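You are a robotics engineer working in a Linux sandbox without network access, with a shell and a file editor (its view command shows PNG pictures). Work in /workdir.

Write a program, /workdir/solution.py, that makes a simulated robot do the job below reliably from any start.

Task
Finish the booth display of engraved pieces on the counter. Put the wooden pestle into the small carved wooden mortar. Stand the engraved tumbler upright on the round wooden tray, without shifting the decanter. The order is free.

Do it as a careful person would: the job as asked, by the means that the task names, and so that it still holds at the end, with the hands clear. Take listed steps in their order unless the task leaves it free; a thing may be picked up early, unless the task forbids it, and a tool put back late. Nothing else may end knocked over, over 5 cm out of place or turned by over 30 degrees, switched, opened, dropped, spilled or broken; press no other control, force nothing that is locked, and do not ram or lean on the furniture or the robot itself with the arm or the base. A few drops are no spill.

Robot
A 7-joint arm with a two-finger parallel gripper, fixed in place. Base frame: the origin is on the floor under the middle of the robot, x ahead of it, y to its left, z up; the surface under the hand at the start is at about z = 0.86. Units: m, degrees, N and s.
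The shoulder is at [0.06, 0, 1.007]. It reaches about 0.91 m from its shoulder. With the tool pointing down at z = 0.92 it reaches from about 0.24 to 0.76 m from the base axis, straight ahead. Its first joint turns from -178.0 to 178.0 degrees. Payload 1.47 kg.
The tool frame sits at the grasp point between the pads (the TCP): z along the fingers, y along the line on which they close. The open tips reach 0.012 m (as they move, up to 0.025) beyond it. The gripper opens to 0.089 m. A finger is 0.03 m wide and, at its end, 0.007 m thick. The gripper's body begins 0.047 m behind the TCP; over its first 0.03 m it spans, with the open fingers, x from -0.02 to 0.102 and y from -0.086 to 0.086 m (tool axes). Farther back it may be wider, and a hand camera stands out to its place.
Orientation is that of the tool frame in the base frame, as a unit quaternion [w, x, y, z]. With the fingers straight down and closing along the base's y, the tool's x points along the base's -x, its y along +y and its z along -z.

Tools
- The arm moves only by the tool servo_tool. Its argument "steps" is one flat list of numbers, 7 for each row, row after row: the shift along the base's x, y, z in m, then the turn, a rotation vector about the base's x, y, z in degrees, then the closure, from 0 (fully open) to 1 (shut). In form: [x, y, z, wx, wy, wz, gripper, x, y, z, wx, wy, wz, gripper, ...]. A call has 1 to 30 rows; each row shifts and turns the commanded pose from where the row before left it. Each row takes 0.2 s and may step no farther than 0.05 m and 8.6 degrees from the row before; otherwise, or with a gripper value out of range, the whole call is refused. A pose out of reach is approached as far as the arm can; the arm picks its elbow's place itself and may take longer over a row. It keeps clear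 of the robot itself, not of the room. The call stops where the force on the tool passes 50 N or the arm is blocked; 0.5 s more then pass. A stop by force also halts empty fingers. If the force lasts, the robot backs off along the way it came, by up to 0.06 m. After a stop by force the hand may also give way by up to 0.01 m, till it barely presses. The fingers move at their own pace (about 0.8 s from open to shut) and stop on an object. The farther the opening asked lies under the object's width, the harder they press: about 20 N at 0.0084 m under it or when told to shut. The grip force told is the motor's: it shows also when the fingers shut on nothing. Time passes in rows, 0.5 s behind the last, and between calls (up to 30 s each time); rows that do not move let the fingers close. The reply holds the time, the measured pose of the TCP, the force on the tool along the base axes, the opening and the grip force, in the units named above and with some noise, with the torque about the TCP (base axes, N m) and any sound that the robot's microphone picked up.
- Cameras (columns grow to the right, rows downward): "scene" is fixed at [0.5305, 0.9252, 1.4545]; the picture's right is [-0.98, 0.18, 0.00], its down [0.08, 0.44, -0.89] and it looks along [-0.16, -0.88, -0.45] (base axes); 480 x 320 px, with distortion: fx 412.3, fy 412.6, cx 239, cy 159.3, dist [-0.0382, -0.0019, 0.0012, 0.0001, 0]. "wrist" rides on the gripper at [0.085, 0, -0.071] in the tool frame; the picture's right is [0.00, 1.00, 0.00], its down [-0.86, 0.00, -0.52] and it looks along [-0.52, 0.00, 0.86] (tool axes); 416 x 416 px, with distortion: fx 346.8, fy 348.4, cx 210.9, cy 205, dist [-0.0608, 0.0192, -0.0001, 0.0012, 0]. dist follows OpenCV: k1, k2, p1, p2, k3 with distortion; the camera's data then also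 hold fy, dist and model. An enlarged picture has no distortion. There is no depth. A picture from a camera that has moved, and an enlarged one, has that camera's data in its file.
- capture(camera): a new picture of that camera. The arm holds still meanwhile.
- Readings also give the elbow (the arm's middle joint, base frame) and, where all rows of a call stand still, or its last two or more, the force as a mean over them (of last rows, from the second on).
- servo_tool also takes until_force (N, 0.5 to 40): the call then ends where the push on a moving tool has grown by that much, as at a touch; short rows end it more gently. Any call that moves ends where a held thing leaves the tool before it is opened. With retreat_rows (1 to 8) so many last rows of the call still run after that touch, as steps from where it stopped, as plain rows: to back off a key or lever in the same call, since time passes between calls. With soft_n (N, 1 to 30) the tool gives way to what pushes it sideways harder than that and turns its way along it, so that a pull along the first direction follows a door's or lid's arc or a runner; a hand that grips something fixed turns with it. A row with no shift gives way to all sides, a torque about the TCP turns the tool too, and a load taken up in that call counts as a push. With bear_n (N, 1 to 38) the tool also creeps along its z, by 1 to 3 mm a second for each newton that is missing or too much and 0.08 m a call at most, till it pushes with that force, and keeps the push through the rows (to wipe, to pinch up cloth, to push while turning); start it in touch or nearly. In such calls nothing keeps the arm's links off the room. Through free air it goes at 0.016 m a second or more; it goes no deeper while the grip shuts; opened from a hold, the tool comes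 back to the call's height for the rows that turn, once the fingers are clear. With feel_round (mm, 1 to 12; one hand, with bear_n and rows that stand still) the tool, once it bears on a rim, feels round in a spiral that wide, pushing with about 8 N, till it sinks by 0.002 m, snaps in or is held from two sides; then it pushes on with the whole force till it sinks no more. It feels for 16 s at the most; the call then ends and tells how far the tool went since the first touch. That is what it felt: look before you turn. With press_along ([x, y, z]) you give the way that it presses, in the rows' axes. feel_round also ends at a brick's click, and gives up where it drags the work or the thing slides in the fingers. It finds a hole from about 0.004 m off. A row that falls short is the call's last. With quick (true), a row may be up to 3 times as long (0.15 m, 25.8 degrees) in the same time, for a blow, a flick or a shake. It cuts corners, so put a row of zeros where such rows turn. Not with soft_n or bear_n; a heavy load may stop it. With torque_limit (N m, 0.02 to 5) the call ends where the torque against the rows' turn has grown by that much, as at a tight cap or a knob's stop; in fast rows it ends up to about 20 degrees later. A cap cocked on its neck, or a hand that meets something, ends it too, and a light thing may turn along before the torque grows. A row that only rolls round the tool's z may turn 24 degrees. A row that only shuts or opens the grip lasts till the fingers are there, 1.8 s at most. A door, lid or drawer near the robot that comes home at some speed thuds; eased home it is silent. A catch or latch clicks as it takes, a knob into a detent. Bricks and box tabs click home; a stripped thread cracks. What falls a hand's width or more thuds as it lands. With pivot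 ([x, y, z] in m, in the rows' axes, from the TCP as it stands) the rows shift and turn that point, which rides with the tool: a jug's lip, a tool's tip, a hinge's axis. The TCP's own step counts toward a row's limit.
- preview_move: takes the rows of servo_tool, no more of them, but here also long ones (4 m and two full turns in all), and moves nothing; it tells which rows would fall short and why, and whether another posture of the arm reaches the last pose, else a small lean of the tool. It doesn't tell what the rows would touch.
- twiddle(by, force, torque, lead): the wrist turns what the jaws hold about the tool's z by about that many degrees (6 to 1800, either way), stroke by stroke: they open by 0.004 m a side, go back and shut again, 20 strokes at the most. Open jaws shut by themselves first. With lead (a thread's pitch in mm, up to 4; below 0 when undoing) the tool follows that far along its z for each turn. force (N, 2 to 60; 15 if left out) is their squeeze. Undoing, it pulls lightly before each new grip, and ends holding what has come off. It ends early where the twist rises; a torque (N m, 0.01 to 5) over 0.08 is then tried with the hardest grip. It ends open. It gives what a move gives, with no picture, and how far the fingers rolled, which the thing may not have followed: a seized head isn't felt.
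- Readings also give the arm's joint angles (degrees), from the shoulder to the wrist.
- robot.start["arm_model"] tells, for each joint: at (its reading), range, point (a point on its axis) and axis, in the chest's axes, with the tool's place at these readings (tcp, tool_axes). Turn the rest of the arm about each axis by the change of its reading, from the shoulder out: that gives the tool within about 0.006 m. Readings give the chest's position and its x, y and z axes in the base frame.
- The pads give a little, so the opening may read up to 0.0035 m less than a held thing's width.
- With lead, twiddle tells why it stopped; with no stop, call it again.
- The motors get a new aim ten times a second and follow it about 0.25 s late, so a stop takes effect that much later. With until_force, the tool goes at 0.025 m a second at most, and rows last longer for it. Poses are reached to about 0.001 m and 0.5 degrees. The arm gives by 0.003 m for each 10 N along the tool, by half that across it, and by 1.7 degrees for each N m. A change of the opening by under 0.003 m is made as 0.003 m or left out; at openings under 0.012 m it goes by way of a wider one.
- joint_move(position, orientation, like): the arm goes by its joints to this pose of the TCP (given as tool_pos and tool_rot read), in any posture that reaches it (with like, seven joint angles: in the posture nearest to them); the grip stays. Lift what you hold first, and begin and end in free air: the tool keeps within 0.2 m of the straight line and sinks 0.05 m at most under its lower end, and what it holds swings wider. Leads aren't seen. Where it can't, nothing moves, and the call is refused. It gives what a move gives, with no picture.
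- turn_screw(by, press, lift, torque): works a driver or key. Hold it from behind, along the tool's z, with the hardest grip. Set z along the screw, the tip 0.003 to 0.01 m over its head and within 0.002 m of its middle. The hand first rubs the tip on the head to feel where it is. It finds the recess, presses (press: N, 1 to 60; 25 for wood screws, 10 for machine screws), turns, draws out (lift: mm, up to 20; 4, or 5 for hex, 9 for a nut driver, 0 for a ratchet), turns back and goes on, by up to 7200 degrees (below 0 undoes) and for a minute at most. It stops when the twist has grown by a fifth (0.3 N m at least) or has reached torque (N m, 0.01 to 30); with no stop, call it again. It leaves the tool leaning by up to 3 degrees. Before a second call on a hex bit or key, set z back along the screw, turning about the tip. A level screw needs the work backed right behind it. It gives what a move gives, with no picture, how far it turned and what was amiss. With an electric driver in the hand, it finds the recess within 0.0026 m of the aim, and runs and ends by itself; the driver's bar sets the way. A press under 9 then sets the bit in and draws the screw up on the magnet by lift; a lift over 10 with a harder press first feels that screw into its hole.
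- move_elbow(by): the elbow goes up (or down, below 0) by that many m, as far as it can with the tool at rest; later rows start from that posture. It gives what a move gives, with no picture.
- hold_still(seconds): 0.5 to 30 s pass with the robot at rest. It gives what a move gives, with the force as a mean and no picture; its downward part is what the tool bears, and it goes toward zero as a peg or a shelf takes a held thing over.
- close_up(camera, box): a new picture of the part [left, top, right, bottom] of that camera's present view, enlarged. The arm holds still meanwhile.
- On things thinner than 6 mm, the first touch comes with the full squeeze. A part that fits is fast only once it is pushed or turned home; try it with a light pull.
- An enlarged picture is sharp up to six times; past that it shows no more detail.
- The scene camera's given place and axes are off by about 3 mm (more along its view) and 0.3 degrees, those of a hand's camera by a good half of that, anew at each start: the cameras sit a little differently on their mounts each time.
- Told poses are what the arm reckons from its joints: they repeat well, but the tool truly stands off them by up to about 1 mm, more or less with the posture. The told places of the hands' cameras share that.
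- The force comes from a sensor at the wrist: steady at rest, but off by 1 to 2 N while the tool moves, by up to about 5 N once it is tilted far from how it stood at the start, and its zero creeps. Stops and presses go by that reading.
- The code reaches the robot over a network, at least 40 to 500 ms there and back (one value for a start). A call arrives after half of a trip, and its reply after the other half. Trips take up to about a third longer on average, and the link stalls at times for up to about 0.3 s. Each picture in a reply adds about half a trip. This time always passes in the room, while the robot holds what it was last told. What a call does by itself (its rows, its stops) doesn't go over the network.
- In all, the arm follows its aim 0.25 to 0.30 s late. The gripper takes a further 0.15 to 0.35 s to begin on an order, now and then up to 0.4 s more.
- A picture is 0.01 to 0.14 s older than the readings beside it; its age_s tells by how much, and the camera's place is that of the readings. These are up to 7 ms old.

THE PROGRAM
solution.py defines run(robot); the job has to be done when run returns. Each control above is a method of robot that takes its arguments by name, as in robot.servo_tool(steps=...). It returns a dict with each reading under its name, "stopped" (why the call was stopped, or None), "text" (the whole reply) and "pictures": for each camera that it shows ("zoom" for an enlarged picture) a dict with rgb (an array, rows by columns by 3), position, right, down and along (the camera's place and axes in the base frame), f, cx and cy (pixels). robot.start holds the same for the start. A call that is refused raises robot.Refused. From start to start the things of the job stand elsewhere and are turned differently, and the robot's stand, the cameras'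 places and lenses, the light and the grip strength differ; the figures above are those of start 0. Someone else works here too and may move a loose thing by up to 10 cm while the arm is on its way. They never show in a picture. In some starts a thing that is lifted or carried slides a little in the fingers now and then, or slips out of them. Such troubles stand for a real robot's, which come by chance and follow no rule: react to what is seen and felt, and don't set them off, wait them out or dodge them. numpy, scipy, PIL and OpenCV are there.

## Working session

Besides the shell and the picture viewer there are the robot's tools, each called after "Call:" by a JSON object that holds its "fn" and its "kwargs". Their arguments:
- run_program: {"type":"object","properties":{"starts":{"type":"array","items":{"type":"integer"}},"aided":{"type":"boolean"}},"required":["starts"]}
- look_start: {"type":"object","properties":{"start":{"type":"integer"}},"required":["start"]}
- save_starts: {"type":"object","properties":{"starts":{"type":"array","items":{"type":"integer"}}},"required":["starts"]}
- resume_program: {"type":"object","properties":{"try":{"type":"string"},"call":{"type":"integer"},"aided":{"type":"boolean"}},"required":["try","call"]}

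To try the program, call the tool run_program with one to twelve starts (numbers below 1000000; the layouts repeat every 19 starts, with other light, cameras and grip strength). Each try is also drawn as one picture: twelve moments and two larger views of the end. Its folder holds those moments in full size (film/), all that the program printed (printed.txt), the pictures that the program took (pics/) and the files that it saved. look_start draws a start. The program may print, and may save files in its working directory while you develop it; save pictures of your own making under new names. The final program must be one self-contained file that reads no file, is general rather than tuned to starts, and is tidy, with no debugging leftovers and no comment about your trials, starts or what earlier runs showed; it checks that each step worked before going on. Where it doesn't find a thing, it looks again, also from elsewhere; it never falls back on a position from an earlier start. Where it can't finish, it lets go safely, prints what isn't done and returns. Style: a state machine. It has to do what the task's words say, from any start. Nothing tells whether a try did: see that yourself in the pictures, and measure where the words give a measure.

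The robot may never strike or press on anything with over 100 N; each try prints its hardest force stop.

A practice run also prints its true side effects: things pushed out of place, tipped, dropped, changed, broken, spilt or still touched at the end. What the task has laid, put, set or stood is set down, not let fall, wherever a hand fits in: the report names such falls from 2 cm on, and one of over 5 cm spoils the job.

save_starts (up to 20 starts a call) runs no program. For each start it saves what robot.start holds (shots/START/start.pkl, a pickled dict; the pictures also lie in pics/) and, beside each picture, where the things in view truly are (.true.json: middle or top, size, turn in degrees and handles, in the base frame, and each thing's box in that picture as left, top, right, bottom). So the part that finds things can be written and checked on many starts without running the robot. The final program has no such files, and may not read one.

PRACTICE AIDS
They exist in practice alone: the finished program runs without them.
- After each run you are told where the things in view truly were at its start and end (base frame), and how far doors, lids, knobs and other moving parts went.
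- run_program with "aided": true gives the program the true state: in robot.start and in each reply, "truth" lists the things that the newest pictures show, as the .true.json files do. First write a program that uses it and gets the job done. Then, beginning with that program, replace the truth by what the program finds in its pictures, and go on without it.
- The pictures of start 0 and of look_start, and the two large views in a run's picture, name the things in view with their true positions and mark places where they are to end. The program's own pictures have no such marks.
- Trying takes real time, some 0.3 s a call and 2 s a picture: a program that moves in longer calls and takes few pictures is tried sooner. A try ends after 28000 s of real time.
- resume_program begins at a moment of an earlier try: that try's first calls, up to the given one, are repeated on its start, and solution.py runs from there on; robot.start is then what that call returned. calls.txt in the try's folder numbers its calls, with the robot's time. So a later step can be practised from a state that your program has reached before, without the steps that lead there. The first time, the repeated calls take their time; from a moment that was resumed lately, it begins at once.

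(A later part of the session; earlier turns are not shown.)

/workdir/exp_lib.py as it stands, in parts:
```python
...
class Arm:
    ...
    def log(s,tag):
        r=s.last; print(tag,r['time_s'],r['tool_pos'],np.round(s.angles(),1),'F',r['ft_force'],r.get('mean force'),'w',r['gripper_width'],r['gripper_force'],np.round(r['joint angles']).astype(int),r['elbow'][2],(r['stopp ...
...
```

View /workdir/v/wrist.png

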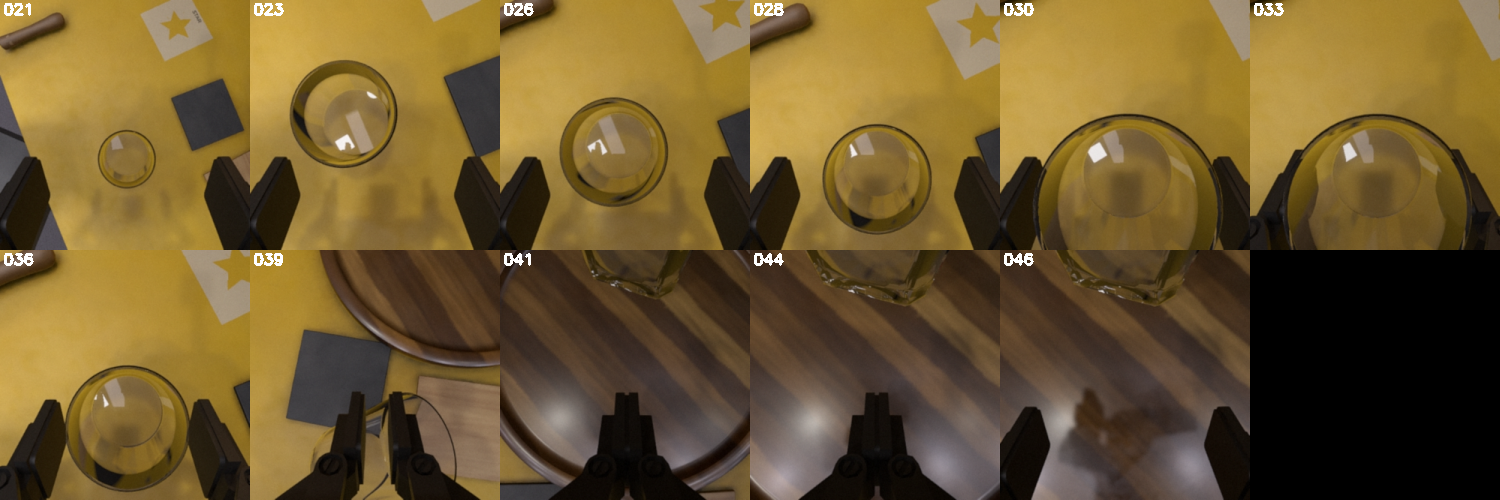

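```bash
cd /workdir; cat > vis0.py <<'E'
class View:
    """One picture with its camera model."""

    def __init__(self, picture, blind=None):
        self.rgb = np.asarray(picture["rgb"], np.float32)
        self.origin = np.asarray(picture["position"], float)
        self.axes = np.array([picture["right"], picture["down"], picture["along"]], float)
        self.focal = np.array([picture["f"], picture.get("fy", picture["f"])], float)
        self.middle = np.array([picture["cx"], picture["cy"]], float)
        self.dist = np.asarray(picture.get("dist", np.zeros(5)), float)
        self.clear = np.ones(self.rgb.shape[:2], np.uint8)
        for corners in blind or ():
            hull = cv2.convexHull(np.round(self.project(corners)).astype(np.int32))
            cv2.fillConvexPoly(self.clear, hull, 0)

    def project(self, points):
        local = (np.asarray(points, float) - self.origin) @ self.axes.T
        depth = np.maximum(local[..., 2], 1e-3)
        x, y = np.clip(local[..., 0] / depth, -1.5, 1.5), np.clip(local[..., 1] / depth, -1.5, 1.5)
        k1, k2, p1, p2, k3 = self.dist
        r2 = x * x + y * y
        gain = 1 + r2 * (k1 + r2 * (k2 + r2 * k3))
        u = x * gain + 2 * p1 * x * y + p2 * (r2 + 2 * x * x)
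        v = y * gain + 2 * p2 * x * y + p1 * (r2 + 2 * y * y)
        return np.stack([u, v], -1) * self.focal + self.middle

    def sample(self, image, points):
        """Values of an image at a 2-D array of points in space, and which of them are in sight."""
        pixels = self.project(points).astype(np.float32)
        values = cv2.remap(image, pixels, None, cv2.INTER_LINEAR, borderMode=cv2.BORDER_REPLICATE)
        return values, cv2.remap(self.clear, pixels, None, cv2.INTER_NEAREST) > 0
E
cat > col.py <<'E'
import numpy as np,cv2,pickle,glob
exec(open('vis0.py').read())
np.set_printoptions(precision=2,suppress=True,linewidth=200)
for d in sorted(glob.glob('runs/00[67]*')):
    L=pickle.load(open(d+'/log.pkl','rb')); out=[]
    def st(l,P):
        V=View(l['pic']); c,ok=V.sample(V.rgb,P[None]); c=c[0][ok[0]]
        if len(c)==0: return 'none'
        m=np.median(c,0); y=(c[:,1]-c[:,2])/(c[:,0]+1); return '%s y=%.2f/%.2f/%.2f g=%.2f'%(m.astype(int),*np.percentile(y,[5,50,95]),m[1]/m[0])
    r=np.random.default_rng(0); a=r.uniform(0,6.28,300); u=np.c_[np.cos(a),np.sin(a),0*a]
    for l in L:
        K=l['known']
        if l['tag']=='pes_far':
            c=np.array(K['wooden pestle']['centre']); h=np.radians(K['wooden pestle']['yaw']+90); h=np.array([np.cos(h),np.sin(h),0]); n=np.cross([0,0,1],h)
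            out.append('P '+st(l,c+r.uniform(-.055,.055,(300,1))*h+r.uniform(-.007,.007,(300,1))*n)); out.append('C '+st(l,c+r.uniform(-.055,.055,(300,1))*h+r.choice([-1,1],(300,1))*r.uniform(.02,.05,(300,1))*n))
        if l['tag']=='mortar':
            c=np.array(K['wooden mortar']['centre'])+[0,0,.052]; out.append('M '+st(l,c+.035*u))
        if l['tag']=='tray':
            c=np.array(K['wooden tray'].get('top') or K['wooden tray']['centre']); out.append('T '+st(l,c+r.uniform(0,.12,(300,1))*u))
    if out: print(d[14:],' | '.join(out))
print(pickle.load(open('runs/007_start0/log.pkl','rb'))[-1]['known']['wooden tray'])
ims=[]
for d in ['006_start7','007_start1','007_start2','007_start8','007_start11','007_start13']:
    L=pickle.load(open('runs/'+d+'/log.pkl','rb')); row=[]
    for tag,n,z,h in (('tray','wooden tray',0.882,0.2),('mortar','wooden mortar',0.964,0.07),('mortar_held','wooden mortar',0.964,0.07),('pes_hi','wooden pestle',0.872,0.08)):
        l=[l for l in L if l['tag']==tag][0]; K=l['known'][n]; c=np.array(K.get('top') or K['centre']); c[2]=z
        g=np.linspace(-h,h,280); P=c+np.stack([*np.meshgrid(-g,-g,indexing='ij'),np.zeros((280,280))],-1)
        V=View(l['pic']); row.append(V.sample(V.rgb,P)[0])
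    ims.append(np.vstack(row))
cv2.imwrite('v/a.png',np.hstack(ims)[:,:,::-1])
E
python3 col.py
```

```text
16 T [100  69  41] y=0.19/0.28/0.35 g=0.69 | M [114  82  48] y=0.17/0.25/0.48 g=0.72 | P [126  96  73] y=0.14/0.18/0.28 g=0.76 | C [200 156  73] y=0.36/0.41/0.44 g=0.78
7 T [91 66 43] y=0.16/0.27/0.36 g=0.72 | M [104  76  54] y=0.14/0.21/0.41 g=0.73 | P [124  97  77] y=0.11/0.16/0.24 g=0.78 | C [198 159  71] y=0.38/0.44/0.46 g=0.80
1 T [91 64 42] y=0.17/0.27/0.35 g=0.71 | M [120  92  62] y=0.18/0.21/0.43 g=0.77 | P [127 100  78] y=0.12/0.17/0.28 g=0.79 | C [195 158  74] y=0.38/0.43/0.45 g=0.81
11 T [95 66 42] y=0.17/0.28/0.34 g=0.70 | M [131  99  72] y=0.14/0.20/0.26 g=0.76 | P [135 105  83] y=0.12/0.16/0.29 g=0.78 | C [209 166  81] y=0.34/0.41/0.44 g=0.79
13 T [85 62 38] y=0.18/0.28/0.36 g=0.74 | M [90 69 45] y=0.18/0.24/0.48 g=0.78 | P [120  95  73] y=0.13/0.18/0.25 g=0.79 | C [191 155  72] y=0.37/0.43/0.46 g=0.81
2 T [99 70 47] y=0.17/0.27/0.36 g=0.71 | M [120  93  67] y=0.14/0.21/0.29 g=0.77 | P [115  92  77] y=0.08/0.13/0.26 g=0.80 | C [178 143  70] y=0.36/0.40/0.43 g=0.80
4 T [93 69 45] y=0.18/0.28/0.36 g=0.74 | M [115  90  50] y=0.15/0.22/0.49 g=0.79 | P [142 119  90] y=0.13/0.17/0.39 g=0.84 | C [222 188  87] y=0.41/0.44/0.47 g=0.84
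6 T [98 71 45] y=0.18/0.28/0.36 g=0.72 | M [126  98  71] y=0.17/0.21/0.23 g=0.78 | P [146 117  91] y=0.13/0.17/0.25 g=0.80 | C [221 183  84] y=0.39/0.44/0.47 g=0.83
8 T [70 49 30] y=0.18/0.29/0.36 g=0.69 | M [88 67 50] y=0.15/0.20/0.25 g=0.76 | P [102  80  64] y=0.12/0.17/0.29 g=0.79 | C [161 130  58] y=0.40/0.44/0.47 g=0.81
9 T [91 64 44] y=0.14/0.24/0.36 g=0.70 | M [111  85  65] y=0.12/0.18/0.37 g=0.77 | P [120  94  78] y=0.09/0.13/0.23 g=0.79 | C [182 147  73] y=0.36/0.41/0.43 g=0.81
{'name': 'wooden tray', 'centre': [0.745, -0.097, 0.871], 'size': [0.328, 0.328, 0.022], 'yaw': -138.0, 'tilt': 0, 'foot_top_z': [0.86, 0.882]}[ WARN:0@0.394] global loadsave.cpp:1063 imwrite_ Unsupported depth image for selected encoder is fallbacked to CV_8U.
```

View /workdir/v/a.png

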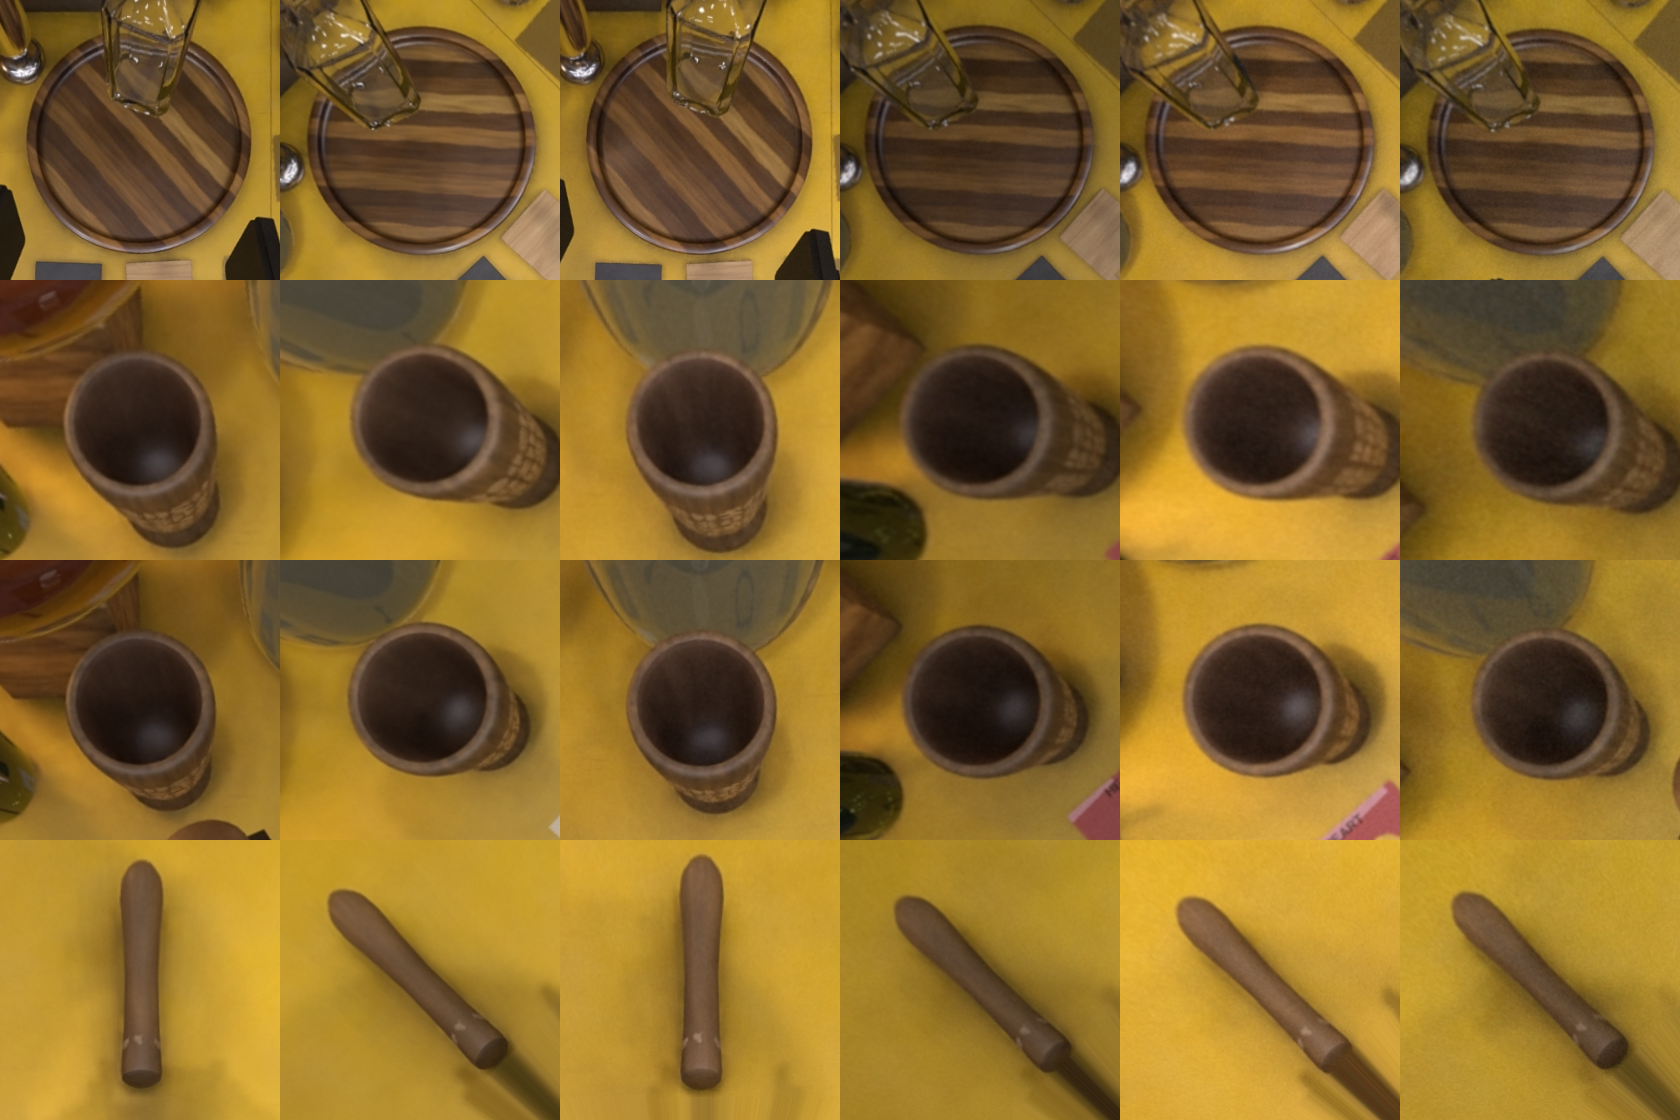

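```bash
cd /workdir; grep -B1 MOVED runs/007_start2/out.txt | cut -c1-100; cat > prof.py <<'E'
import numpy as np,cv2,pickle,glob
exec(open('vis0.py').read())
np.set_printoptions(precision=1,suppress=True,linewidth=220)
W=[];ims=[]
for d in sorted(glob.glob('runs/00[67]*')):
    L=pickle.load(open(d+'/log.pkl','rb'))
    for l in L:
        if l['tag']=='pes_far':
            K=l['known']; c=np.array(K['wooden pestle']['centre']); h=np.radians(K['wooden pestle']['yaw']+90); h=np.array([np.cos(h),np.sin(h),0]); n=np.cross([0,0,1],h)
            s=np.arange(-75,75,.25)/1000; t=np.arange(-20,20,.25)/1000
            V=View(l['pic']); im,_=V.sample(V.rgb,c+s[None,:,None]*h+t[:,None,None]*n); ims.append(im)
            S=im[...,1]-im[...,2]; ref=np.percentile(S,80); m=S<0.6*ref
            on=np.where(m.sum(0)>8)[0]; mid=(on[0]+on[-1])//2; print((on[-1]-on[0])/4,s[mid]*1000,end='; ')
            W.append(m.sum(0)[mid-256:mid+256]/8)
W=np.median(W,0); print(); print(np.c_[np.arange(-64,64,.25),W][::8].T)
a=np.vstack(ims[:5])
held=[]
for d in ['007_start1','007_start8']:
    L=pickle.load(open('runs/'+d+'/log.pkl','rb'))
    held.append(np.hstack([l['pic']['rgb'][16:,58:358] for l in L if l['tag'] in('pes_held','mortar_held','pes_in')][1:]))
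cv2.imwrite('v/a.png',np.hstack([a.astype(np.uint8),np.vstack(held)])[:,:,::-1])
E
python3 prof.py
```

```text
   REL engraved tumbler [0.324, -0.139, 0.909] 18.0 0 [-0.0371 -0.0611  0.0784]
MOVED
--
   REL engraved tumbler [0.323, -0.136, 0.909] 18.0 0 [-0.0485 -0.003   0.0698]
MOVED
121.25 -2.0; 122.0 -1.25; 123.75 -2.25; 122.75 0.25; 121.5 -1.75; 123.5 -2.5; 123.25 -0.75; 123.5 -1.0; 123.5 -0.25; 122.25 -1.75; 
[[-64.  -62.  -60.  -58.  -56.  -54.  -52.  -50.  -48.  -46.  -44.  -42.  -40.  -38.  -36.  -34.  -32.  -30.  -28.  -26.  -24.  -22.  -20.  -18.  -16.  -14.  -12.  -10.   -8.   -6.   -4.   -2.    0.    2.    4.    6.
    8.   10.   12.   14.   16.   18.   20.   22.   24.   26.   28.   30.   32.   34.   36.   38.   40.   42.   44.   46.   48.   50.   52.   54.   56.   58.   60.   62. ]
 [  0.    0.    7.4  10.2  11.2  11.7  11.9  12.2  12.2  12.2  12.3  12.2  12.   11.9  11.9  11.8  11.6  11.4  11.1  10.9  10.9  10.8  10.4  10.4  10.3  10.5  10.4  10.4  10.3  10.2  10.2  10.2  10.2  10.1  10.2  10.2
   10.4  10.5  10.6  10.6  10.8  11.1  11.1  11.2  11.4  11.4  11.6  11.6  11.8  11.9  12.1  12.2  12.2  12.5  12.6  12.6  12.5  12.1  11.9  11.4  10.6   9.4   7.5   0. ]]
```

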